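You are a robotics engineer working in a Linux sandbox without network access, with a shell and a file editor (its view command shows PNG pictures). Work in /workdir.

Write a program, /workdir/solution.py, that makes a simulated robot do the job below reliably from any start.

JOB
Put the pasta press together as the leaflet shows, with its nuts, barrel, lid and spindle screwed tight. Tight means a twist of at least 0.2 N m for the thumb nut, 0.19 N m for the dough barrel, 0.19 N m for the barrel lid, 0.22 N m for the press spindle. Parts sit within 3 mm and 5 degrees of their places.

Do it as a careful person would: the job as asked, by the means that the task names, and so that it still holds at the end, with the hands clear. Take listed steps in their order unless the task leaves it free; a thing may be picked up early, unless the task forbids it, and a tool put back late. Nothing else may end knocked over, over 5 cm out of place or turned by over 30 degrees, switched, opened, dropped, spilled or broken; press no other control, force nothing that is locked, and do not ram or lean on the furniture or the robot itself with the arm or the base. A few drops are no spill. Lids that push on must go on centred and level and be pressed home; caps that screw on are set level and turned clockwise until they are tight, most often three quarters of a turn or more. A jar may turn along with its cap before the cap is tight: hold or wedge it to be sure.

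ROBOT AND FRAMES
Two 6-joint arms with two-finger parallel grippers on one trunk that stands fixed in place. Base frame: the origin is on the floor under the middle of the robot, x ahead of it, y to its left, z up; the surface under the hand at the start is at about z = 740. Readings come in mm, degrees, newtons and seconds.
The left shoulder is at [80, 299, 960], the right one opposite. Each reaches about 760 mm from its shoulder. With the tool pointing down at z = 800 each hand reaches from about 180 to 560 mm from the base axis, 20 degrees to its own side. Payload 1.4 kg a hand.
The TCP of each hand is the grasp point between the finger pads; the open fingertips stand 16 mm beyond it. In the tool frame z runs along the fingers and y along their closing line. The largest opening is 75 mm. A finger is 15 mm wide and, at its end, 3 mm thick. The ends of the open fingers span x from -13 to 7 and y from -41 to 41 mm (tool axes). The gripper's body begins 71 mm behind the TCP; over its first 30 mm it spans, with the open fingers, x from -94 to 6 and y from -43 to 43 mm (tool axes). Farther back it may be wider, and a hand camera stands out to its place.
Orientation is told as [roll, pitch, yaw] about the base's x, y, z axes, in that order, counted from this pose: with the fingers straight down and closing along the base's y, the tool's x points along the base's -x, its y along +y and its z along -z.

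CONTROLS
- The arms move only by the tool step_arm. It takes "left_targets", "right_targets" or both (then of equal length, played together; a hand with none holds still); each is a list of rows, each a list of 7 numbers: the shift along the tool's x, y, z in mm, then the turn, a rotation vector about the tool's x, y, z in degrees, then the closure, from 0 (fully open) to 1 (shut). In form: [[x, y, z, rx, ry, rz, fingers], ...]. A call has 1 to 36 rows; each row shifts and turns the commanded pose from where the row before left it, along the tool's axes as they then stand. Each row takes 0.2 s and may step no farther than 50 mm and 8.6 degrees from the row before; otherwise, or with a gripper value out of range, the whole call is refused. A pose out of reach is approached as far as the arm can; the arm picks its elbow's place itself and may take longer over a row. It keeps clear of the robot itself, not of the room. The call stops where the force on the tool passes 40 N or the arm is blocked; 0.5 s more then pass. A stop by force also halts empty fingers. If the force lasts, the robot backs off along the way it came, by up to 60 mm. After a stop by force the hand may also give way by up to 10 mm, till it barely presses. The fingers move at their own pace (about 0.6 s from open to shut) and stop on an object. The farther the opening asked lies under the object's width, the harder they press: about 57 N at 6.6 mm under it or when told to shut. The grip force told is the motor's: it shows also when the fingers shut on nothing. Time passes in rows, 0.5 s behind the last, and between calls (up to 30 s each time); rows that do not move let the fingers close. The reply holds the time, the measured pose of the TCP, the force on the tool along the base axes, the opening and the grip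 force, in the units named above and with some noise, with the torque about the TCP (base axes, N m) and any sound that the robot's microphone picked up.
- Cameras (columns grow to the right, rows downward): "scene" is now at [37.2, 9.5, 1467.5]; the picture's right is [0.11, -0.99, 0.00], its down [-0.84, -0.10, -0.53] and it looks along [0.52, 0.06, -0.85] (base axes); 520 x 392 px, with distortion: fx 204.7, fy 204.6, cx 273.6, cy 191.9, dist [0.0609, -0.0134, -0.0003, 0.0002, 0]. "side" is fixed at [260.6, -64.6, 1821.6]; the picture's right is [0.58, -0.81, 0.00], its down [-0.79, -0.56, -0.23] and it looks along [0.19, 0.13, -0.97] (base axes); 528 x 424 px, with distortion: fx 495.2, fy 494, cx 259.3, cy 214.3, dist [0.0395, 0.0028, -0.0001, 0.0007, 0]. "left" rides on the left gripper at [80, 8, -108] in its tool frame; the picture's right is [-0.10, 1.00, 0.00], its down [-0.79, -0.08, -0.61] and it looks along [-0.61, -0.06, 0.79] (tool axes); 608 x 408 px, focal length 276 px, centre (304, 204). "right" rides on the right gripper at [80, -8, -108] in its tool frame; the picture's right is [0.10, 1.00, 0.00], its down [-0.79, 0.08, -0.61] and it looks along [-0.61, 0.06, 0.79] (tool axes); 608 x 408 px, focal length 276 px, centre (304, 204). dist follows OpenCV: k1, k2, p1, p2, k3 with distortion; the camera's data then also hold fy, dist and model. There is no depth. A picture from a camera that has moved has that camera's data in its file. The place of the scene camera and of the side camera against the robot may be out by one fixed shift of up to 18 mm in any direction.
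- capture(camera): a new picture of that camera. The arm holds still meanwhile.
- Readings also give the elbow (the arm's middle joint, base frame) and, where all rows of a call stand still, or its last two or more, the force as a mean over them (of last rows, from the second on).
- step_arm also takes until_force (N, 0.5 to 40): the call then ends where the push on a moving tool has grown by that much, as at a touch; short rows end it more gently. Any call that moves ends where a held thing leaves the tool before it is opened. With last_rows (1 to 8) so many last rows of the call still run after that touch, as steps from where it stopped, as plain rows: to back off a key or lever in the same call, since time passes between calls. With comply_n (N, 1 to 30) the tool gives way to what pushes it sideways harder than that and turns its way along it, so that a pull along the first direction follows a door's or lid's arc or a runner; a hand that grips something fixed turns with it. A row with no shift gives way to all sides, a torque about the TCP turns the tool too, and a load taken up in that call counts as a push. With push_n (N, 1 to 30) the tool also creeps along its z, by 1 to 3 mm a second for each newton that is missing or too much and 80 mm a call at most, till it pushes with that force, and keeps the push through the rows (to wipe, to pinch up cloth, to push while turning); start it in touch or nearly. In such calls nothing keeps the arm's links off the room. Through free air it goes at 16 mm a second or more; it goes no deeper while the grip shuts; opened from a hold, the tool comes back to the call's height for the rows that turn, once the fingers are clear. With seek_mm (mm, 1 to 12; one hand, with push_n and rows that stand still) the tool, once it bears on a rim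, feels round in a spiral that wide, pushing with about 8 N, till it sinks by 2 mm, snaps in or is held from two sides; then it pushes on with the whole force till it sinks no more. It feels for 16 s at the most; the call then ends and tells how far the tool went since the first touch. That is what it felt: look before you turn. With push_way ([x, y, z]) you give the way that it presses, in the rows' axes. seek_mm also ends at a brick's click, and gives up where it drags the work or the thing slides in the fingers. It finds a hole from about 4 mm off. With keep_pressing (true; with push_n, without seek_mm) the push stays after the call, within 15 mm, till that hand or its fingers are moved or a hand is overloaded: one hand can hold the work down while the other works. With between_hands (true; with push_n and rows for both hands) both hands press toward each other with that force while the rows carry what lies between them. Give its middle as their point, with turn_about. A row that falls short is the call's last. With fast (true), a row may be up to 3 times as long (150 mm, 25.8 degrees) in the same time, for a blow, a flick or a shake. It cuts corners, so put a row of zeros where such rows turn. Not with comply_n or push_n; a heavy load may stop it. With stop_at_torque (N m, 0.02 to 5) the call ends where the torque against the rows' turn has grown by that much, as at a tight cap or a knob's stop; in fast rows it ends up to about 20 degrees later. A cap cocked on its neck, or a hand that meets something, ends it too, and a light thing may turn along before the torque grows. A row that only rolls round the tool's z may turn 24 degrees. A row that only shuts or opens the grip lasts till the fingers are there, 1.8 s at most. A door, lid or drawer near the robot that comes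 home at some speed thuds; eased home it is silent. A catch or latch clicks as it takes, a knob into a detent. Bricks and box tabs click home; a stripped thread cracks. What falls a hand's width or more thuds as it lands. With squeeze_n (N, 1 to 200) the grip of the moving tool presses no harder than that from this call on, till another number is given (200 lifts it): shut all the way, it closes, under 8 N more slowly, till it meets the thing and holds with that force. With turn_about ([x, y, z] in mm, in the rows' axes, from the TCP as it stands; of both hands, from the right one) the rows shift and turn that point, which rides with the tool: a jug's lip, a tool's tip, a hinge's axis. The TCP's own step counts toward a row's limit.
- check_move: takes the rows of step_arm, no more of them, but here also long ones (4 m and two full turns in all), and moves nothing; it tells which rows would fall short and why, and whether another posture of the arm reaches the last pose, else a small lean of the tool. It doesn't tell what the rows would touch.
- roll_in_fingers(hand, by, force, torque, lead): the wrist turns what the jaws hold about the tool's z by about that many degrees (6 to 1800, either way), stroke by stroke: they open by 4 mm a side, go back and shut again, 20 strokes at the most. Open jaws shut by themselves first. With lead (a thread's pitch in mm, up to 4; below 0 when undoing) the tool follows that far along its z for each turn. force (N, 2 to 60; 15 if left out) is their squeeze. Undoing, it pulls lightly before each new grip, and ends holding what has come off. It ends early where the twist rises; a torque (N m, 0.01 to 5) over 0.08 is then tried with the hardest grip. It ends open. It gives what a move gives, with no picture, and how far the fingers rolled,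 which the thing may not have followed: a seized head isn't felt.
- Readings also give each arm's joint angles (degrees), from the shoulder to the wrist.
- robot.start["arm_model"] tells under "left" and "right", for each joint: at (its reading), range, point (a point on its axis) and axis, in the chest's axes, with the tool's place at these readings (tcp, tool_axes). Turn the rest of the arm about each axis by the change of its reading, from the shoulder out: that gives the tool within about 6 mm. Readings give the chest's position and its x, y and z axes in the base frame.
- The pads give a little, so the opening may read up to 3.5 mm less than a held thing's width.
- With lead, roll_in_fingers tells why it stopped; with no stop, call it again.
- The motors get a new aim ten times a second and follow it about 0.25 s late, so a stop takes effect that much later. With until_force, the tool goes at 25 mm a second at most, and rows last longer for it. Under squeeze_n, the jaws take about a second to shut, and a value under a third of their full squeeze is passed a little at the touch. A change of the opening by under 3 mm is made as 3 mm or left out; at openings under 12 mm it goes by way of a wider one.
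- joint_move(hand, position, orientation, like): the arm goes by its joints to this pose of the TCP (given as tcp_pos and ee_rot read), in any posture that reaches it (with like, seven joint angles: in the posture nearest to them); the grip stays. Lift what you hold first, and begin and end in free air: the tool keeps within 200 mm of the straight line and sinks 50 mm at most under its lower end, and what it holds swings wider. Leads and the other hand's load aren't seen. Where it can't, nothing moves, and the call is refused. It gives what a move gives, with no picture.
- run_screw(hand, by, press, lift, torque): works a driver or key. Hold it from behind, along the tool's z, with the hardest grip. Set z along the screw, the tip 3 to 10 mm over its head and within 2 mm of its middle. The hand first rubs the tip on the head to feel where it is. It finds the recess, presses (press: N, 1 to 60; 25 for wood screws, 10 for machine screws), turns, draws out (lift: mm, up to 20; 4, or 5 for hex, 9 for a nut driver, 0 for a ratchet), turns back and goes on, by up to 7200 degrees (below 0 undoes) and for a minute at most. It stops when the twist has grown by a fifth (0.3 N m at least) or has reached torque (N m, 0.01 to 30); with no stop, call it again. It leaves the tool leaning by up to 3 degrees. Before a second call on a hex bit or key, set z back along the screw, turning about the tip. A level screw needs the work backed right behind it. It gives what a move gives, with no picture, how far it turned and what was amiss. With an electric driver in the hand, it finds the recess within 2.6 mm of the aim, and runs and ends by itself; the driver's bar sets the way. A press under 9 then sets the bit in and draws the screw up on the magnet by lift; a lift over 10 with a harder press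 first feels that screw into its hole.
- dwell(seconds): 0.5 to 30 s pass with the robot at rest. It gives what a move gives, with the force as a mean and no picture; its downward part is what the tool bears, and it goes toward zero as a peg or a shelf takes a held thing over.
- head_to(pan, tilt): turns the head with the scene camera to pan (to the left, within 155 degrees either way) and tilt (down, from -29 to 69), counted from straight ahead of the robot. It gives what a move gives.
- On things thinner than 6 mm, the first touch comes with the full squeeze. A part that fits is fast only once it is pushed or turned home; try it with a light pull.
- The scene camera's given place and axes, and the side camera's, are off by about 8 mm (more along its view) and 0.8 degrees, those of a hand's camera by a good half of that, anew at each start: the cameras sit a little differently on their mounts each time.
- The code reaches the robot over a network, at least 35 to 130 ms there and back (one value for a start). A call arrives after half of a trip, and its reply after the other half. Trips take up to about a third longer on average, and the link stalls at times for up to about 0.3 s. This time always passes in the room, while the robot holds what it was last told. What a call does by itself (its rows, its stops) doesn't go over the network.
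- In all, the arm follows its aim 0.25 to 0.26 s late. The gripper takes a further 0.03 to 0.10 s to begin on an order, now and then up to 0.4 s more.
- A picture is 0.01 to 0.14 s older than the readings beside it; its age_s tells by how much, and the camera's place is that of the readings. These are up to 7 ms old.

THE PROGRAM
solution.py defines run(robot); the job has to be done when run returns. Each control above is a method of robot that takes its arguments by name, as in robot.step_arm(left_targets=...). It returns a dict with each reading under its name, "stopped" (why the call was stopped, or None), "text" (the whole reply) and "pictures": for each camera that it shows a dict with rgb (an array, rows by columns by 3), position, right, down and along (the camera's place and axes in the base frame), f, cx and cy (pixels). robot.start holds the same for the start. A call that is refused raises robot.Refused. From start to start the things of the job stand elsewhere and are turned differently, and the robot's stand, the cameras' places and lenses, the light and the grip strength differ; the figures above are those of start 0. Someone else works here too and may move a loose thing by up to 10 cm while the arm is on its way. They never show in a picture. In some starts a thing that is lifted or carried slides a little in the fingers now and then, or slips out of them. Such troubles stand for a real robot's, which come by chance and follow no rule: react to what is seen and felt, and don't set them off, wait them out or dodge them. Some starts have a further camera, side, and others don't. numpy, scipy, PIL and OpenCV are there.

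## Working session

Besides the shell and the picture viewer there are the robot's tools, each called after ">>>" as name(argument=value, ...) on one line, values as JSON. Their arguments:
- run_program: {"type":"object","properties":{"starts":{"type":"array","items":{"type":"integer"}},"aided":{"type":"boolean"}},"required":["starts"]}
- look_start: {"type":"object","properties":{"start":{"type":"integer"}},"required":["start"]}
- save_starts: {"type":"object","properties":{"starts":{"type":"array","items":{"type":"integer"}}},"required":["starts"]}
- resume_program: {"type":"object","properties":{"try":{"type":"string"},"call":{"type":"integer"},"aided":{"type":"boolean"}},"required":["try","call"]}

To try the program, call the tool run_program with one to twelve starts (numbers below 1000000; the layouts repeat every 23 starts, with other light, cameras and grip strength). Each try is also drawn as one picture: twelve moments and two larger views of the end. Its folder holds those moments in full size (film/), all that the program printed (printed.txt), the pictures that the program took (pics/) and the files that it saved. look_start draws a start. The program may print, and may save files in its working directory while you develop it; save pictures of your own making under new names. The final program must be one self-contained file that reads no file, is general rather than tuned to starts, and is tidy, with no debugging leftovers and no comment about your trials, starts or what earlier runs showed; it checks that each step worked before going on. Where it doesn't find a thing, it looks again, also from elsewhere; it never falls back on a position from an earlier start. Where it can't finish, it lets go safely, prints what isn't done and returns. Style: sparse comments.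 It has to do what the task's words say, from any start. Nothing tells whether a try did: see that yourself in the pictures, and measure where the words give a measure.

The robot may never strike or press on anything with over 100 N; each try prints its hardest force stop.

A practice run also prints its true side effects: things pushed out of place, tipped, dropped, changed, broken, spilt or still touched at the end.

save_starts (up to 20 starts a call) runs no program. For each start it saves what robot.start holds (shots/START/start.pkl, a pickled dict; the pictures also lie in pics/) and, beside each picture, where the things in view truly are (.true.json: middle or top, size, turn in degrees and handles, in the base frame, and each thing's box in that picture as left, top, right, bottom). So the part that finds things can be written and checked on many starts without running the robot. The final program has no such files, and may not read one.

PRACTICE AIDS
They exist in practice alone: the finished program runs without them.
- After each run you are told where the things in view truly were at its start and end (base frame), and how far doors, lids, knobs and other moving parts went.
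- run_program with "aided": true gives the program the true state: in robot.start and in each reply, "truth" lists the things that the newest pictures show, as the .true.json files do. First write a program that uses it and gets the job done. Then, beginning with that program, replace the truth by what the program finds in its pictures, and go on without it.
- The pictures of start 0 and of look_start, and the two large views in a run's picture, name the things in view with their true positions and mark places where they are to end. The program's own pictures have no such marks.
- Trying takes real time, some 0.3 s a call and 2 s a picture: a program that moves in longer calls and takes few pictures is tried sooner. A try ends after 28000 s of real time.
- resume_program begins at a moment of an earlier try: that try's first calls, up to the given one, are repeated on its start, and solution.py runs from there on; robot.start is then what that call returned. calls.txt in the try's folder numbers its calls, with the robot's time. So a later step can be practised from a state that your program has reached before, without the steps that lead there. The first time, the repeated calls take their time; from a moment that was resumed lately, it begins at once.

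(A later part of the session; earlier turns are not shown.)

```bash
cd /workdir/dev; wc -l src/*.py harness.py lib.py; cat src/a_geometry.py src/b_shapes.py
```

```text
  170 src/a_geometry.py
  116 src/b_shapes.py
  324 src/c_vision.py
  125 src/d_finding.py
  280 src/e_arm.py
  205 src/f_plans.py
  201 src/g_hands.py
  144 src/h_job.py
  129 harness.py
   57 lib.py
 1751 total
"""Assembles the pasta press with the two arms, guided by the hand cameras. Units: mm, degrees."""
from collections import namedtuple
from functools import cache
from itertools import product

import cv2
import numpy as np
from numpy.linalg import norm
from scipy.spatial.transform import Rotation

TABLE = 740.0
SIDES = {"left": 1, "right": -1}
UP = np.array([0.0, 0.0, 1.0])


class Setback(Exception):
    """A step did not work."""


# ---------------------------------------------------------------- frames

def turn(vector):
    return cv2.Rodrigues(np.radians(np.asarray(vector, float)))[0]


def turn_of(R):
    return Rotation.from_matrix(R).as_rotvec(degrees=True)


def rx(angle):
    c, s = np.cos(np.radians(angle)), np.sin(np.radians(angle))
    return np.array([[1, 0, 0], [0, c, -s], [0, s, c]])


def ry(angle):
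    c, s = np.cos(np.radians(angle)), np.sin(np.radians(angle))
    return np.array([[c, 0, s], [0, 1, 0], [-s, 0, c]])


def rz(angle):
    c, s = np.cos(np.radians(angle)), np.sin(np.radians(angle))
    return np.array([[c, -s, 0], [s, c, 0], [0, 0, 1]])


def frame(R=np.eye(3), p=(0, 0, 0)):
    T = np.eye(4)
    T[:3, :3], T[:3, 3] = R, p
    return T


def shift(*p):
    return frame(p=p)


def nudge(six):
    return frame(turn(six[3:]), six[:3])


def inv(T):
    return frame(T[:3, :3].T, -T[:3, :3].T @ T[:3, 3])


def apply(T, points):
    return np.asarray(points, float) @ T[:3, :3].T + T[:3, 3]


def cross(a, b):
    return np.array([a[1] * b[2] - a[2] * b[1], a[2] * b[0] - a[0] * b[2], a[0] * b[1] - a[1] * b[0]])


def heading(v):
    return np.degrees(np.arctan2(v[1], v[0]))


def lean(T):
    return np.degrees(np.arccos(np.clip(T[2, 2], -1, 1)))


def wrap(angle, period=360):
    return (angle + period / 2) % period - period / 2


@cache
def circle(radius, count, phase=0):
    a = np.radians(phase + 360 * np.arange(count) / count)
    return radius * np.c_[np.cos(a), np.sin(a)]


# ---------------------------------------------------------------- arm kinematics

DOWN = np.diag([-1.0, 1.0, -1.0])
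UPPER, FORE, WRIST, HAND = 264.0, np.array([-60.0, 0, 245]), 74.0, np.array([44.0, 0, 166.3])
BEND = np.degrees(np.arctan2(-FORE[0], FORE[2]))
LOWEST, HIGHEST = np.array([-120, -85, BEND + 12, -86, -86, -116]), np.array([120, 115, 170, 86, 86, 116])


def shoulder(side):
    return np.array([60.0, 300.0 * side, 960.0])


def pointing(yaw, tilt=0):
    """Tool axes with the fingers down, leaning forward by tilt, and turned by yaw."""
    return rz(yaw) @ ry(-tilt) @ DOWN


def links(side, q):
    """The elbow, the two wrist joints and the tool's frame at joint angles q."""
    R = rz(q[0])
    elbow = shoulder(side) + R @ (ry(q[1]) @ [0, 0, UPPER] + [20, 0, 0])
    R = R @ ry(q[1] + q[2])
    first = elbow + R @ FORE
    R = R @ ry(q[3])
    second = first + R[:, 2] * WRIST
    R = R @ rx(q[4]) @ rz(q[5])
    return elbow, first, second, frame(R, second + R @ HAND)


def forward(side, q):
    return links(side, q)[3]


def inverse(side, T):
    """Joint angles for a tool frame, or None beyond the arm's length."""
    w = T[:3, 3] - T[:3, :3] @ HAND - shoulder(side)
    swing = heading(w)
    M = rz(-swing) @ T[:3, :3]
    pitch = np.degrees(np.arctan2(M[0, 2], M[2, 2])) % 360
    aside = -np.degrees(np.arcsin(np.clip(M[1, 2], -1, 1)))
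    roll = heading(((ry(pitch) @ rx(aside)).T @ M)[:, 0])
    out = np.hypot(w[0], w[1]) - 20 - WRIST * np.sin(np.radians(pitch))
    up = w[2] - WRIST * np.cos(np.radians(pitch))
    fore = norm(FORE)
    c = (out ** 2 + up ** 2 - UPPER ** 2 - fore ** 2) / (2 * UPPER * fore)
    if abs(c) > 1:
        return None
    fold = np.arccos(c)
    upper = np.degrees(np.arctan2(out, up) - np.arctan2(fore * np.sin(fold), UPPER + fore * c))
    elbow = np.degrees(fold) + BEND
    return np.array([swing, upper, elbow, pitch - upper - elbow, aside, roll])


def spare(q):
    """How many degrees q keeps from the joint limits."""
    return -99.0 if q is None else min((q - LOWEST).min(), (HIGHEST - q).min())


# An arm's errors: joint offsets, sag, backlash, shoulder place, camera mount and a local rest.
OFFSET, SAG, PLAY, STAND, MOUNT, REST = (slice(0, 6), slice(6, 9), slice(9, 15), slice(15, 21),
                                         slice(21, 27), slice(27, 33))
ERROR_MEAN = np.r_[np.zeros(6), .5, 1.2, 4, .18, .08, .03, .1, .15, .1, 0, 0, 0, 0, -.5, np.zeros(13)]
ERROR_SPREAD = np.r_[.4, .7, .9, 3, 2, 3, .5, 1.2, 3, .06, .06, .05, .2, .08, .25, 10, 6, 5, .3, .5, .3,
                     4, 4, 4, .35, .35, .35, .6, .6, .5, .13, .13, .13]


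def levers(q):
    """The arm's weight about its three level joints."""
    own = np.sin(np.radians([q[1], q[1] + q[2] - BEND, q[1] + q[2] + q[3]])) * [.79, .4, .11]
    return np.cumsum(own[::-1])[::-1]


def true_tool(side, q, lag, errors, rest=1.0):
    """Where the tool truly is when the joints read q and trail their command by lag."""
    q = q + errors[OFFSET] + errors[PLAY] * np.clip(lag / [.4, 1, 1, 1, .6, 1], -1, 1)
    q[1:4] += errors[SAG] * levers(q)
    stand = shift(*shoulder(side)) @ nudge(errors[STAND]) @ shift(*-shoulder(side))
    return stand @ forward(side, q) @ nudge(rest * errors[REST])


def mount(side, errors):
    return frame(rz(90 + 5.6 * side) @ rx(-37.75), [79.9, 7.8 * side, -107.7]) @ nudge(errors[MOUNT])


# ---------------------------------------------------------------- the parts

class Shape:
    """Edges and bulk of a part in its own frame, whose origin is the middle of its foot."""

    def __init__(self, rings=(), bars=(), tubes=(), patches=(), period=0):
        self.rings = rings      # x, y, radius, z, and for an arc its middle's heading and half its angle
        self.bars = bars        # one end, other end, radius
        self.tubes = tubes      # x, y, inner radius, outer radius, foot, top
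        self.patches = patches  # colour, inner radius, outer radius, z
        self.period = period    # the turn after which it looks the same; 0 if round
        self.radius = max((np.hypot(t[0], t[1]) + t[3] for t in tubes), default=0)
        self.core = self.radius if self.radius > 80 else min(self.radius, 33)
        self.height = max((t[5] for t in tubes), default=0)


def post(radius, foot, top, x=0, y=0):
    return (x, y, foot), (x, y, top), radius


RODS = circle(66, 3, 90)
ARM_EDGES = [(rz(a) @ [y, 36, 7.8], rz(a) @ [y, 57, 7.8], 0) for a in (0, 120, 240) for y in (-10, 10)]
DISC = Shape([(0, 0, 81.6, 11.2), (0, 0, 81.7, 1)], [], [(0, 0, 0, 81.6, 0, 11.2)], [("red", 40, 78, 12)])
SHAPES = {
    "base": Shape(DISC.rings + [(x, y, 3.5, 95) for x, y in RODS], [post(4, 14, 93, x, y) for x, y in RODS],
                  DISC.tubes + [(x, y, 0, 3.7, 0, 95) for x, y in RODS], DISC.patches, 120),
    "dish": Shape([(0, 0, 49.8, 26), (0, 0, 46.2, 26), (0, 0, 46.2, 6)], [],
                  [(0, 0, 46.2, 49.8, 21, 26), (0, 0, 0, 31, 0, 9), (0, 0, 43, 46.2, 6, 21), (0, 0, 0, 45, 6, 9)],
                  [("white", 0, 44, 26)]),
    "leg": Shape([(0, 0, 10.9, 60), (0, 0, 4.5, 60), (0, 0, 10.9, 0)], [post(10.9, 0, 60)],
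                 [(0, 0, 0, 10.9, 0, 60)], [("wood", 6, 10, 60), ("dark", 0, 3, 60)]),
    "plate": Shape([ring for x, y in RODS for ring in ((x, y, 4.75, 7.8), (x, y, 12.9, 7.8, heading((x, y)), 125),
                                                       (0, 0, 34, 7.7, heading((-x, -y)), 41))]
                   + [(0, 0, 22.7, 17.3), (0, 0, 24.8, 17.3)],
                   ARM_EDGES,
                   [(0, 0, 22.7, 24.8, 0, 17.3), (0, 0, 19, 34, 0, 7.7)]
                   + [(k * x, k * y, 0, r, 0, 7.8) for x, y in RODS for k, r in ((1, 12.9), (.66, 10))],
                   [("steel", 24, 32, 10)], 120),
    "nut": Shape([(0, 0, 13.3, 14), (0, 0, 4, 14), (0, 0, 13.3, 0)], [], [(0, 0, 0, 13.3, 0, 14)],
                 [("brass", 6, 12, 14), ("dark", 0, 2.5, 14)]),
    "die": Shape([(0, 0, 21.5, 17.5), (0, 0, 21.5, 0)], [], [(0, 0, 0, 21.5, 0, 17.5)],
                 [("brass", 17, 20, 18), ("brass", 0, 7, 18), ("spotted", 11, 14, 18)]),
    "barrel": Shape([(0, 0, 22.6, 77), (0, 0, 28.8, 68)], [],
                    [(0, 0, 22.6, 25.5, 0, 77), (0, 0, 22.6, 28.8, 0, 68)],
                    [("steel", 23, 26, 77), ("dark", 0, 19, 77)]),
    "piston": Shape([(0, 0, 21.8, 19.3), (0, 0, 22, 0), (0, 0, 6.5, 41)], [post(7, 20, 40)],
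                    [(0, 0, 0, 21.8, 0, 19.3), (0, 0, 0, 6.5, 0, 41)], [("white", 0, 19, 20)]),
    "lid": Shape([(0, 0, 29, 16), (0, 0, 29, 0), (0, 0, 5.2, 21)], [],
                 [(0, 0, 0, 29, 0, 16), (0, 0, 0, 12, 0, 21)], [("red", 8, 26, 16)]),
    "spindle": Shape([(0, 0, 11.8, 55)], [((13 * s, 0, 44), (31 * s, 0, 44), 6) for s in (1, -1)] + [post(4.5, 3, 31)],
                     [(0, 0, 0, 4.3, 0, 33), (0, 0, 0, 12, 33, 55)] + [(x, 0, 0, 5.5, 39, 49) for x in (-27, -17, 17, 27)],
                     [("steel", 0, 10, 55)], 180),
    "holder": Shape([(0, 0, 5.7, 30), (0, 0, 27.6, 28.5), (0, 0, 27.6, 0)], [], [(0, 0, 0, 27.6, 0, 28.5)],
                    [("wood", 9, 25, 30), ("dark", 0, 3.5, 30)]),
}

# A finger's corners in the tool frame; y counts outward from its pad.
FINGER = np.array([[8.2, 0, 11.4], [7.3, 2.4, 13.3], [5, 1.7, 16.5], [-2.1, 0, 16.5], [-4, 2, 16.5], [-17.9, 0, -2],
                   [-47.8, 0, -48], [8.5, 0, -64], [8.9, 6.4, -16], [9.1, 21.8, -53], [8, 23.5, -64]])


def finger_edges(gap):
    ends = [(FINGER[1], FINGER[8]), (FINGER[8], FINGER[9]), (FINGER[0], FINGER[1])]
    if gap > 60:
        ends += [(FINGER[3], FINGER[5]), (FINGER[5], FINGER[6])]
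    return Shape(bars=[((a + [0, gap / 2, 0]) * [1, s, 1], (b + [0, gap / 2, 0]) * [1, s, 1], 0)
                       for a, b in ends for s in (1, -1)])


def hidden(points, eye, tubes, skin=.35):
    """Which points the tubes hide from the eye."""
    out = np.zeros(len(points), bool)
    d = eye - points
    dz = np.where(abs(d[:, 2]) < 1e-6, 1e-6, d[:, 2])
    a = (d[:, :2] ** 2).sum(1) + 1e-9
    for x, y, inner, outer, foot, top in tubes:
        p = points[:, :2] - [x, y]
        t0, t1 = (foot + skin - points[:, 2]) / dz, (top - skin - points[:, 2]) / dz
        b, c = (p * d[:, :2]).sum(1), (p ** 2).sum(1)
        root = np.sqrt(np.maximum(b * b - a * (c - (outer - skin) ** 2), 0))
        enter = np.maximum(np.maximum(np.minimum(t0, t1), (-b - root) / a), 0)
        leave = np.minimum(np.minimum(np.maximum(t0, t1), (root - b) / a), 1)
        hit = enter < leave
        if inner:
            far = np.maximum(c + 2 * b * enter + a * enter ** 2, c + 2 * b * leave + a * leave ** 2)
            hit &= far > (inner + skin) ** 2
        out |= hit
    return out


def outline(shape, eye, step):
    """Points on the shape's edges as seen from the eye, and the edges' directions there."""
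    points, ways = [], []
    for x, y, radius, z, *arc in shape.rings:
        spokes = circle(1, int(np.clip(6.3 * radius / step, 10, 90)))
        if arc:
            spokes = spokes[abs(wrap(heading(spokes.T) - arc[0])) < arc[1]]
        points.append(np.c_[radius * spokes + [x, y], np.full(len(spokes), z)])
        ways.append(np.c_[-spokes[:, 1], spokes[:, 0], np.zeros(len(spokes))])
    for a, b, radius in shape.bars:
        a, way = np.array(a, float), np.subtract(b, a)
        axis = way / norm(way)
        off = eye - a - axis * ((eye - a) @ axis)
        if norm(off) < 1.5 * radius + 1:
            continue
        seen = norm(way) * norm(off) / norm(eye - a)
        along = a + np.linspace(0, 1, int(np.clip(seen / step, 2, 20)) + 2)[1:-1, None] * way
        c = radius / norm(off)
        for s in (1, -1) if radius else (1,):
            points.append(along + c * (c * off + s * np.sqrt(1 - c * c) * cross(axis, off)))
            ways.append(np.tile(axis, (len(along), 1)))
    points, ways = np.concatenate(points), np.concatenate(ways)
    shown = ~hidden(points, eye, shape.tubes)
    return points[shown], ways[shown]
```

```bash
cd /workdir/dev; cat src/c_vision.py
```

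```text
# ---------------------------------------------------------------- pictures

MAP_CORNER, MAP_SIZE, CELL = np.array([110.0, -690.0]), (375, 640), 2.0
SCATTER = np.random.default_rng(0).normal(size=(1200, 6))


def ramp(value, low, high):
    return np.clip((value - low) / (high - low), 0, 1)


class Picture:
    """A hand camera's picture with the readings of its arm."""

    def __init__(self, shot, side, q, lag, gap):
        self.side, self.q, self.lag, self.gap = side, q, lag, gap
        self.f, self.centre = shot["f"], np.array([shot["cx"], shot["cy"]]) - .5
        self.image = cv2.GaussianBlur(np.float32(shot["rgb"][:300]), (0, 0), .7)  # below lies the gripper
        dx, dy = (cv2.Sobel(self.image, -1, i, 1 - i, scale=1 / 8) for i in (1, 0))
        self.slopes = np.dstack([(dx * dx).sum(2), (dx * dy).sum(2), (dy * dy).sum(2)])
        self.camera = self.on_tool = self.clear = self.maps = None

    def prepare(self, camera, on_tool):
        self.camera, self.on_tool = camera, on_tool
        fingers = np.zeros(self.image.shape[:2], np.uint8)
        for s in (1, -1):
            corners = self.pixels(apply(inv(on_tool), (FINGER + [0, self.gap / 2, 0]) * [1, s, 1]))
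            for part in (corners[:9], corners[6:]):
                cv2.fillConvexPoly(fingers, cv2.convexHull(np.round(part).astype(np.int32)), 1)
        self.clear = 1 - cv2.dilate(fingers, np.ones((7, 7), np.uint8))
        self.clear[-3:] = self.clear[:3] = self.clear[:, :3] = self.clear[:, -3:] = 0

    def colour(self, name):
        """How much each pixel is of that colour, from 0 to 255, judged against the table's."""
        if self.maps is None:
            log = np.log(self.image + 8)
            tones = np.dstack([log[..., 0] - log[..., 1], log[..., 2] - log[..., 1], log[..., 1]])
            wooden = (tones[..., 0] - tones[..., 1] > .22) & (tones[..., 1] < -.1) & (self.clear > 0)
            a, b, light = cv2.split(tones - np.median(tones[wooden] if wooden.any() else tones[0], 0))
            grey = ramp(b - a, .2, .4)
            maps = dict(red=ramp(a, .15, .35), steel=grey * ramp(light, -1.3, -.9), white=grey * ramp(light, -.2, .05),
                        brass=ramp(-b - 1.4 * a, .12, .25), dark=ramp(-light, .2, .55),
                        spotted=ramp(cv2.morphologyEx(light, cv2.MORPH_BLACKHAT, np.ones((15, 15))), .2, .5),
                        wood=ramp(-np.hypot(a, b), -.2, -.1) * ramp(light, -.6, -.35))
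            maps["spotted"] = cv2.dilate(maps["spotted"], np.ones((3, 3)))
            self.maps = {key: np.uint8(255 * value) for key, value in maps.items()}
        return self.maps[name]

    def from_above(self, image, z):
        """The picture laid on the level plane at height z, in the cells of the table's map."""
        back = inv(self.camera) @ shift(*MAP_CORNER, z) @ np.diag([CELL, CELL, 1, 1])
        K = np.array([[self.f, 0, self.centre[0]], [0, self.f, self.centre[1]], [0, 0, 1]])
        flat = cv2.warpPerspective(image, K @ back[:3, [1, 0, 3]], MAP_SIZE[::-1],
                                   flags=cv2.INTER_LINEAR | cv2.WARP_INVERSE_MAP)
        depth = back[2, 0] * np.arange(MAP_SIZE[0])[:, None] + back[2, 1] * np.arange(MAP_SIZE[1]) + back[2, 3]
        return np.float32(flat) * ((depth > 30) & (depth < 600))

    def pixels(self, X):
        return X[..., :2] / np.maximum(X[..., 2:], 1) * self.f + self.centre

    def on_plane(self, pixel, z):
        ray = self.camera[:3, :3] @ np.r_[(pixel - self.centre) / self.f, 1]
        return self.camera[:3, 3] + ray * (z - self.camera[2, 3]) / min(ray[2], -1e-3)

    @staticmethod
    def sample(image, u):
        if not u.size:
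            return np.zeros(u.shape[:-1] + image.shape[2:], image.dtype)
        grid = np.clip(u, -999, 9999).astype(np.float32).reshape(-1, u.shape[-2], 2)
        return cv2.remap(image, grid, None, cv2.INTER_LINEAR).reshape(u.shape[:-1] + image.shape[2:])

    def visible(self, X, blockers):
        shown = (X[:, 2] > 30) & (self.sample(self.clear, self.pixels(X)) > 0)
        for shape, A in blockers:
            back = inv(A)
            shown &= ~hidden(apply(back, X), back[:3, 3], shape.tubes)
        return shown

    def edges(self, shape, A, blockers=None):
        """The visible outline of a shape at A: camera points, pixels and pixel normals."""
        points, ways = outline(shape, inv(A)[:3, 3], 3 * norm(A[:3, 3]) / self.f)
        X, ways = apply(A, points), ways @ A[:3, :3].T
        if blockers is not None:
            shown = self.visible(X, blockers)
            X, ways = X[shown], ways[shown]
        u = self.pixels(X)
        t = self.pixels(X + .1 * ways) - u
        return X, u, np.c_[-t[:, 1], t[:, 0]] / (norm(t, axis=1, keepdims=True) + 1e-9)

    def support(self, u, n):
        """How well the picture's edges follow each point of an outline, up to 1; u may be a stack of outlines."""
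        s = self.sample(self.slopes, u)
        across = s[..., 0] * n[:, 0] ** 2 + 2 * s[..., 1] * n[:, 0] * n[:, 1] + s[..., 2] * n[:, 1] ** 2
        total = s[..., 0] + s[..., 2]
        return (2 * across - total) / (total + 1e-3) * np.sqrt(total) / (np.sqrt(total) + 8)

    def best_shift(self, u, n, spread):
        """The shift of an outline, within the covariance spread, that fits best, and its support."""
        reach = int(min(3 * np.sqrt(spread.diagonal().max()), 45)) + 1
        grid = np.mgrid[-reach:reach + 1, -reach:reach + 1].reshape(2, -1).T
        far = (grid @ np.linalg.inv(spread) * grid).sum(1)
        grid, far = grid[far <= 10], far[far <= 10]
        thin = slice(None, None, 1 + len(u) * len(grid) // 300000)
        scores = self.support(u[thin] + grid[:, None], n[thin]).mean(1)
        best = np.argmax(scores - .008 * far)
        return grid[best], scores[best]

    def best_twist(self, u, n, rates, spread):
        """The change of pose, within the covariance spread, that lays an outline best on the picture's edges."""
        thin = slice(None, None, 1 + len(u) // 100)
        u, n, rates = u[thin], n[thin], rates[thin]
        profiles = self.support(u + np.arange(-14, 14.1, .5)[:, None, None] * n, n)
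        profiles -= .5 * cv2.blur(profiles, (1, 9))
        values, axes = np.linalg.eigh(spread)
        root, draws = axes * np.sqrt(np.maximum(values, 0)), np.zeros((1, 6))
        for width in (1.3, .6, .3, .15):
            draws = draws[np.arange(len(SCATTER)) % len(draws)] + width * SCATTER
            index = np.clip(np.round(2 * draws @ (rates @ root).T + 28), 0, 56).astype(int)
            scores = profiles[index, np.arange(len(u))].mean(1) - .002 * (draws ** 2).sum(1)
            draws = draws[np.argsort(-scores)[:int(30 * width)]]
        return root @ draws[0]

    def edge_offsets(self, u, n, width):
        """How far along its normal the nearest strong edge lies from each point, and how clear it is."""
        steps = np.arange(-np.ceil(2.2 * width) - 1.5, np.ceil(2.2 * width) + 1.6, .5)
        colours = self.sample(self.image, u[:, None] + steps[None, :, None] * n[:, None])
        slope = norm(colours[:, 2:] - colours[:, :-2], axis=2)
        peak = (slope[:, 1:-1] >= slope[:, :-2]) & (slope[:, 1:-1] >= slope[:, 2:])
        i, j = np.arange(len(u)), (np.sqrt(slope[:, 1:-1]) * peak * np.exp(-.5 * (steps[2:-2] / width) ** 2)).argmax(1)
        a, b, c = slope[i, j], slope[i, j + 1], slope[i, j + 2]
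        offsets = steps[j + 2] + .25 * np.clip((a - c) / np.minimum(a - 2 * b + c, -1e-3), -1, 1)
        return offsets, np.clip((b - 3) / 12, 0, 1) * peak[i, j]


class Thing:
    def __init__(self, kind, index):
        self.kind, self.shape, self.slot = kind, SHAPES[kind], slice(index, index + 6)
        self.parent = None  # None on the table, a side while held, or the thing it is fixed to
        self.axes = np.eye(3)
        self.known = self.fitted = False
        self.match = None


class World:
    """One Kalman filter over both arms' errors and the places of all things."""
    COUNTS = dict(base=1, dish=1, leg=3, plate=1, nut=3, die=1, barrel=1, piston=1, lid=1, spindle=1, holder=1)

    def __init__(self):
        size = len(ERROR_MEAN)
        self.slots = {1: np.arange(size), -1: np.arange(size, 2 * size)}
        kinds = [kind for kind, count in self.COUNTS.items() for _ in range(count)]
        self.things = [Thing(kind, 2 * size + 6 * i) for i, kind in enumerate(kinds)]
        self.x = np.r_[ERROR_MEAN, ERROR_MEAN, np.zeros(6 * len(kinds))]
        self.P = np.diag(np.r_[ERROR_SPREAD, ERROR_SPREAD, np.zeros(6 * len(kinds))] ** 2)
        self.seen_from = {1: np.zeros(6), -1: np.zeros(6)}
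        self.strangers = []  # tubes round whatever else stands on the table

    def all(self, kind):
        return [t for t in self.things if t.kind == kind]

    def one(self, kind):
        return self.all(kind)[0]

    def errors(self, side, x=None):
        return (self.x if x is None else x)[self.slots[side]]

    def kept(self, side, q):
        """The share of the local rest that carries over from the last picture to the posture q."""
        return .9 * np.exp(-norm(q - self.seen_from[side]) / 25)

    def tool(self, side, q, lag):
        return true_tool(side, q, lag, self.errors(side), self.kept(side, q) / .9)

    def local(self, thing, x=None):
        six = (self.x if x is None else x)[thing.slot]
        return frame(turn(six[3:]) @ thing.axes, six[:3])

    def pose(self, thing, x=None):
        T = self.local(thing, x)
        return self.pose(thing.parent, x) @ T if isinstance(thing.parent, Thing) else T

    def place(self, thing, T, spread, parent=None):
        thing.parent, thing.axes, thing.known = parent, T[:3, :3].copy(), True
        self.x[thing.slot] = np.r_[T[:3, 3], 0, 0, 0]
        self.P[thing.slot] = self.P[:, thing.slot] = 0
        self.loosen(thing, spread)

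    def stand(self, thing, xy, yaw, spread, yaw_spread=5):
        self.place(thing, frame(rz(yaw), [xy[0], xy[1], TABLE]),
                   [spread, spread, .1, .03, .03, yaw_spread if thing.shape.period else 0])

    def loosen(self, thing, spread):
        self.P[thing.slot, thing.slot] += np.diag(np.square(spread))

    def doubt(self, share):
        """Takes back some certainty before the same pictures are used again."""
        for slot in self.slots.values():
            self.P[slot, slot] += (share * ERROR_SPREAD) ** 2

    def cameras(self, pic, x):
        errors = self.errors(pic.side, x)
        on_tool = mount(pic.side, errors)
        return true_tool(pic.side, pic.q, pic.lag, errors) @ on_tool, on_tool

    def in_camera(self, thing, cameras, x):
        """A thing's frame as the camera has it; None stands for the fingers."""
        if thing is None:
            return inv(cameras[1])
        return inv(cameras[thing.parent in (1, -1)]) @ self.pose(thing, x)

    def twists(self, pic, things, x):
        """For each thing, how its place before the camera changes with the filter's state."""
        here = self.cameras(pic, x)
        moved = [(i, self.cameras(pic, x + .01 * (np.arange(len(x)) == i))) for i in self.slots[pic.side]]
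        out = {}
        for thing in things:
            B, back = np.zeros((6, len(x))), inv(self.in_camera(thing, here, x))
            own = [t for t in (thing, getattr(thing, "parent", None)) if isinstance(t, Thing)]
            changes = [(i, self.in_camera(thing, c, x)) for i, c in moved]
            changes += [(i, self.in_camera(thing, here, x + .01 * (np.arange(len(x)) == i)))
                        for t in own for i in range(t.slot.start, t.slot.stop)]
            for i, A in changes:
                D = A @ back
                B[:, i] = np.r_[D[:3, 3], (D[2, 1] - D[1, 2]) / 2, (D[0, 2] - D[2, 0]) / 2, (D[1, 0] - D[0, 1]) / 2] * 100
            out[thing] = B
        return out

    def scene(self, pic, x=None):
        """The frames of the known things before the camera."""
        cameras = (pic.camera, pic.on_tool) if x is None else self.cameras(pic, x)
        frames = {t: self.in_camera(t, cameras, x) for t in self.things if t.known and t.parent != -pic.side}
        return {t: A for t, A in frames.items() if A[2, 3] > 20}

    @staticmethod
    def blockers(frames, A, shape, but=None):
        def near(t, B):
            apart = norm(cross(A[:3, 3], B[:3, 3])) / max(norm(A[:3, 3]), norm(B[:3, 3]))
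            return apart < shape.radius + shape.height + t.shape.radius + t.shape.height
        return [(t.shape, B) for t, B in frames.items() if t is not but and near(t, B)]

    def observe(self, pic):
        """Fits the known things to a picture. Each thing's match tells how well it fits, None if unseen."""
        rest = self.slots[pic.side][REST]
        kept = self.kept(pic.side, pic.q)
        self.x[rest] *= kept
        self.P[rest] *= kept
        self.P[:, rest] *= kept
        self.P[rest, rest] += (1 - kept ** 2) * ERROR_SPREAD[REST] ** 2
        self.seen_from[pic.side] = pic.q
        pic.prepare(*self.cameras(pic, self.x))
        for thing in self.things:
            thing.match = None
        frames = self.scene(pic)
        shown = [t for t, A in frames.items()
                 if A[2, 3] < 650 and len(pic.edges(t.shape, A, self.blockers(frames, A, t.shape, t))[0]) >= 12]
        shown.sort(key=lambda t: -t.shape.radius / norm(frames[t][:3, 3]))
        if not any(t.parent == pic.side for t in self.things):
            shown.insert(0, None)
        while shown:
            x, P, matches = self.fit(pic, shown)
            for thing in filter(None, shown):
                thing.match = matches[thing]
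            poor = [t for t in shown if matches[t] < .5]
            if not poor:
                self.x, self.P = x, P
                break
            shown.remove(min(poor, key=matches.get))
        pic.prepare(*self.cameras(pic, self.x))

    def outlines(self, pic, things, x):
        frames, cameras = self.scene(pic, x), self.cameras(pic, x)
        for thing in things:
            A = self.in_camera(thing, cameras, x)
            if thing is None:
                X, u, n = pic.edges(finger_edges(pic.gap), A)
                yield thing, X[u[:, 1] < 290], u[u[:, 1] < 290], n[u[:, 1] < 290]
            else:
                yield thing, *pic.edges(thing.shape, A, self.blockers(frames, A, thing.shape, thing))

    def fit(self, pic, things):
        def rates(X, n):
            G = np.c_[n * pic.f / X[:, 2:], -(n * X[:, :2]).sum(1) * pic.f / X[:, 2] ** 2]
            return np.c_[G, np.cross(X, G)]

        x, P, twists = self.x.copy(), self.P.copy(), self.twists(pic, things, self.x)
        for thing, B in twists.items():
            _, X, u, n = next(self.outlines(pic, [thing], x))
            if len(X) < 8:
                continue
            J = rates(np.tile(X.mean(0), (2, 1)), np.eye(2)) @ B
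            spread = J @ P @ J.T
            if spread.trace() > 18:
                step, support = pic.best_shift(u, n, spread)
                if support > .15:
                    gain = P @ J.T @ np.linalg.inv(spread + 4 * np.eye(2))
                    x, P = x + gain @ step, P - gain @ J @ P
                    _, X, u, n = next(self.outlines(pic, [thing], x))
            G, spread = rates(X, n), B @ P @ B.T
            if len(X) >= 8 and (G @ spread * G).sum(1).mean() > .5:
                H = 15 * G.T @ G / len(G)
                gain = P @ B.T @ np.linalg.inv(np.eye(6) + H @ spread) @ H
                x, P = x + gain @ pic.best_twist(u, n, G, spread), P - gain @ B @ P
        matches = dict.fromkeys(things, 0.0)
        for width in (1.8, 1.3, 1):
            lines = [(t, rates(X, n) @ twists[t], *pic.edge_offsets(u, n, width))
                     for t, X, u, n in self.outlines(pic, things, x) if len(X) >= 8]
            if not lines:
                break
            J, e = np.vstack([line[1] for line in lines]), np.concatenate([line[2] for line in lines])
            # Neighbouring points share their errors, so a thing counts as a few points only.
            w = np.concatenate([line[3] * min(1, 25 / len(line[3])) for line in lines]) / (.45 * width) ** 2
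            used = np.flatnonzero(abs(J).sum(0))
            J, before = J[:, used], (x - self.x)
            change = before
            for _ in range(3):
                W = w / (1 + ((e - J @ (change - before)[used]) / (.6 * width)) ** 2)
                H = J.T @ (J * W[:, None])
                gain = self.P[:, used] @ np.linalg.inv(np.eye(len(used)) + H @ self.P[np.ix_(used, used)])
                change = gain @ (J.T @ (W * (e + J @ before[used])))
            x, P = self.x + change, self.P - gain @ H @ self.P[used]
            for thing, Jt, et, wt in lines:
                matches[thing] = np.mean(wt * (abs(et - Jt @ (change - before)) < 1))
        return x, (P + P.T) / 2, matches
```

```bash
cd /workdir/dev; cat src/d_finding.py
```

```text
# ---------------------------------------------------------------- finding things

def annulus(inner, outer):
    reach = int(outer / CELL) + 1
    r = CELL * np.hypot(*np.mgrid[-reach:reach + 1, -reach:reach + 1])
    kernel = np.float32(ramp(r - inner, -1, 1) * ramp(outer - r, -1, 1) if inner else ramp(outer - r, -1, 1))
    return kernel / kernel.sum()


def hints(pic, shape):
    """Places on the table where the picture has the colours of a shape."""
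    def share(name, inner, outer, z):
        kernel = annulus(inner, outer)
        seen = cv2.filter2D(pic.from_above(pic.clear, TABLE + z), -1, kernel)
        return cv2.filter2D(pic.from_above(pic.colour(name) * pic.clear, TABLE + z), -1, kernel) / (255 * np.maximum(seen, .7))

    score = np.prod([share(*patch) for patch in shape.patches], 0)
    name, _, outer, z = shape.patches[0]
    if name != "wood":
        score *= 1 - .9 * share(name, 1.2 * outer + 7, 1.2 * outer + 15, z)
    score = cv2.GaussianBlur(score, (0, 0), 1)
    cells = np.argwhere((score == cv2.dilate(score, np.ones((13, 13)))) & (score > .25))
    return sorted(((score[tuple(c)], MAP_CORNER + CELL * c) for c in cells), key=lambda hint: -hint[0])[:8]


def likeness(world, pic, shape, T, slack, frames):
    """How well a shape near the frame T explains a picture, with the shift that it asks for; None if unseen."""
    A = inv(pic.camera) @ T
    middle = apply(A, [[0, 0, shape.patches[0][3]]])
    if not 40 < middle[0, 2] < 600 or norm(pic.pixels(middle) - pic.centre) > 330:
        return None
    X, u, n = pic.edges(shape, A)
    blockers = world.blockers(frames, A, shape)
    shown = pic.visible(X, blockers)
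    if shown.mean() < .65:
        return None
    step, support = pic.best_shift(u[shown], n[shown], np.eye(2) * (slack * pic.f / middle[0, 2]) ** 2)

    def share(name, inner, outer, z, blockers):
        spots = np.vstack([circle(inner + (outer - inner) * k, 12, 60 * k) for k in (.2, .5, .8)])
        X = apply(A, np.c_[spots, np.full(len(spots), z)])
        X = X[pic.visible(X, blockers)]
        return pic.sample(pic.colour(name), pic.pixels(X) + step).mean() / 255 if len(X) >= 6 else .6

    colours = min(share(*patch, blockers) for patch in shape.patches)
    ground = share("wood", shape.radius + 5, shape.radius + 15, 0, blockers + [(shape, A)])
    top = apply(pic.camera, middle[0])
    step = (pic.on_plane(pic.pixels(middle)[0] + step, top[2]) - top)[:2]
    return max(support, 0) * (.25 + .75 * colours) * ramp(ground, 0, .6), step


def standing(xy, yaw=0):
    return frame(rz(yaw), [xy[0], xy[1], TABLE])


def verdict(world, scenes, shape, xy, yaw, slack):
    """The score of a place over all pictures, and the place made better."""
    fits = [fit for pic, frames in scenes if (fit := likeness(world, pic, shape, standing(xy, yaw), slack, frames))]
    if not fits:
        return 0, xy, yaw
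    scores = np.array([fit[0] for fit in fits])
    score = (scores ** 2).sum() / (scores.sum() + .1) * min(1, .3 + np.mean(scores > .2))
    return score, xy + np.average([fit[1] for fit in fits], 0, scores ** 3 + 1e-9), yaw


def best_turn(world, pics, shape, xy, slack):
    scenes = [(pic, {}) for pic in sorted(pics, key=lambda pic: norm(pic.camera[:2, 3] - xy))[:10]]
    yaws = np.arange(0, shape.period, 4)
    rough = max((verdict(world, scenes, shape, xy, yaw, slack) for yaw in yaws), key=lambda v: v[0])
    return max((verdict(world, scenes, shape, xy, rough[2] + d, slack) for d in range(-2, 3)), key=lambda v: v[0])[2]


def candidates(world, pics, kind, slack):
    """Likely places of one kind of part, as (score, xy, yaw)."""
    shape, scenes = SHAPES[kind], [(pic, world.scene(pic)) for pic in pics]
    taken = [(world.pose(t)[:2, 3], t.shape.core) for t in world.things if t.known and t.parent is None]
    tried, found = [], []
    for _, xy, pic in sorted(((*hint, pic) for pic in pics for hint in hints(pic, shape)), key=lambda h: -h[0]):
        if any(norm(xy - p) < r for p, r in taken) or sum(norm(xy - p) < 6 + slack for p in tried) > 1:
            continue
        tried.append(xy)
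        yaws = np.arange(0, shape.period or 1, max(shape.period // 18, 1))
        score, xy, yaw = max((verdict(world, [(pic, {})], shape, xy, yaw, 2.5) for yaw in yaws), key=lambda v: v[0])
        if score > .15:
            found.append(verdict(world, scenes, shape, xy, yaw, slack))
    return found


def locate(world, pics, slack, least=.3):
    """Gives the things whose places are not known the best free candidates."""
    kinds = {t.kind for t in world.things if not t.known}
    found = [(*c, kind) for kind in kinds for c in candidates(world, pics, kind, slack)]
    taken = []
    for score, xy, yaw, kind in sorted(found, key=lambda c: -c[0]):
        shape, missing = SHAPES[kind], [t for t in world.all(kind) if not t.known]
        if missing and score > least and all(norm(xy - p) > .8 * (r + shape.core) for p, r in taken):
            world.stand(missing[0], xy, best_turn(world, pics, shape, xy, 1.5) if shape.period else 0, slack + 1)
            taken.append((xy, shape.core))


def calibrate(world, pics):
    """Learns the arms' errors and the parts' places together, beginning with the base's red disc."""
    def go_through():
        for pic in sorted(pics, key=lambda pic: norm(pic.camera[:3, 3] - world.pose(base)[:3, 3])):
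            world.observe(pic)

    base = world.one("base")
    for pic in pics:
        world.observe(pic)
    spots = [xy for pic in pics for score, xy in hints(pic, DISC)[:1] if score > .5]
    if not spots:
        return
    base.shape = DISC
    world.stand(base, np.median(spots, 0), 0, 25)
    for slack, least in ((5, .45), (2, .3), (1.5, .3)):
        go_through()
        go_through()
        locate(world, pics, slack, least)
        world.doubt(.3)
        if slack == 2:
            base.shape, xy = SHAPES["base"], world.pose(base)[:2, 3]
            world.stand(base, xy, best_turn(world, pics, base.shape, xy, 1), 2, 2)
    go_through()
```

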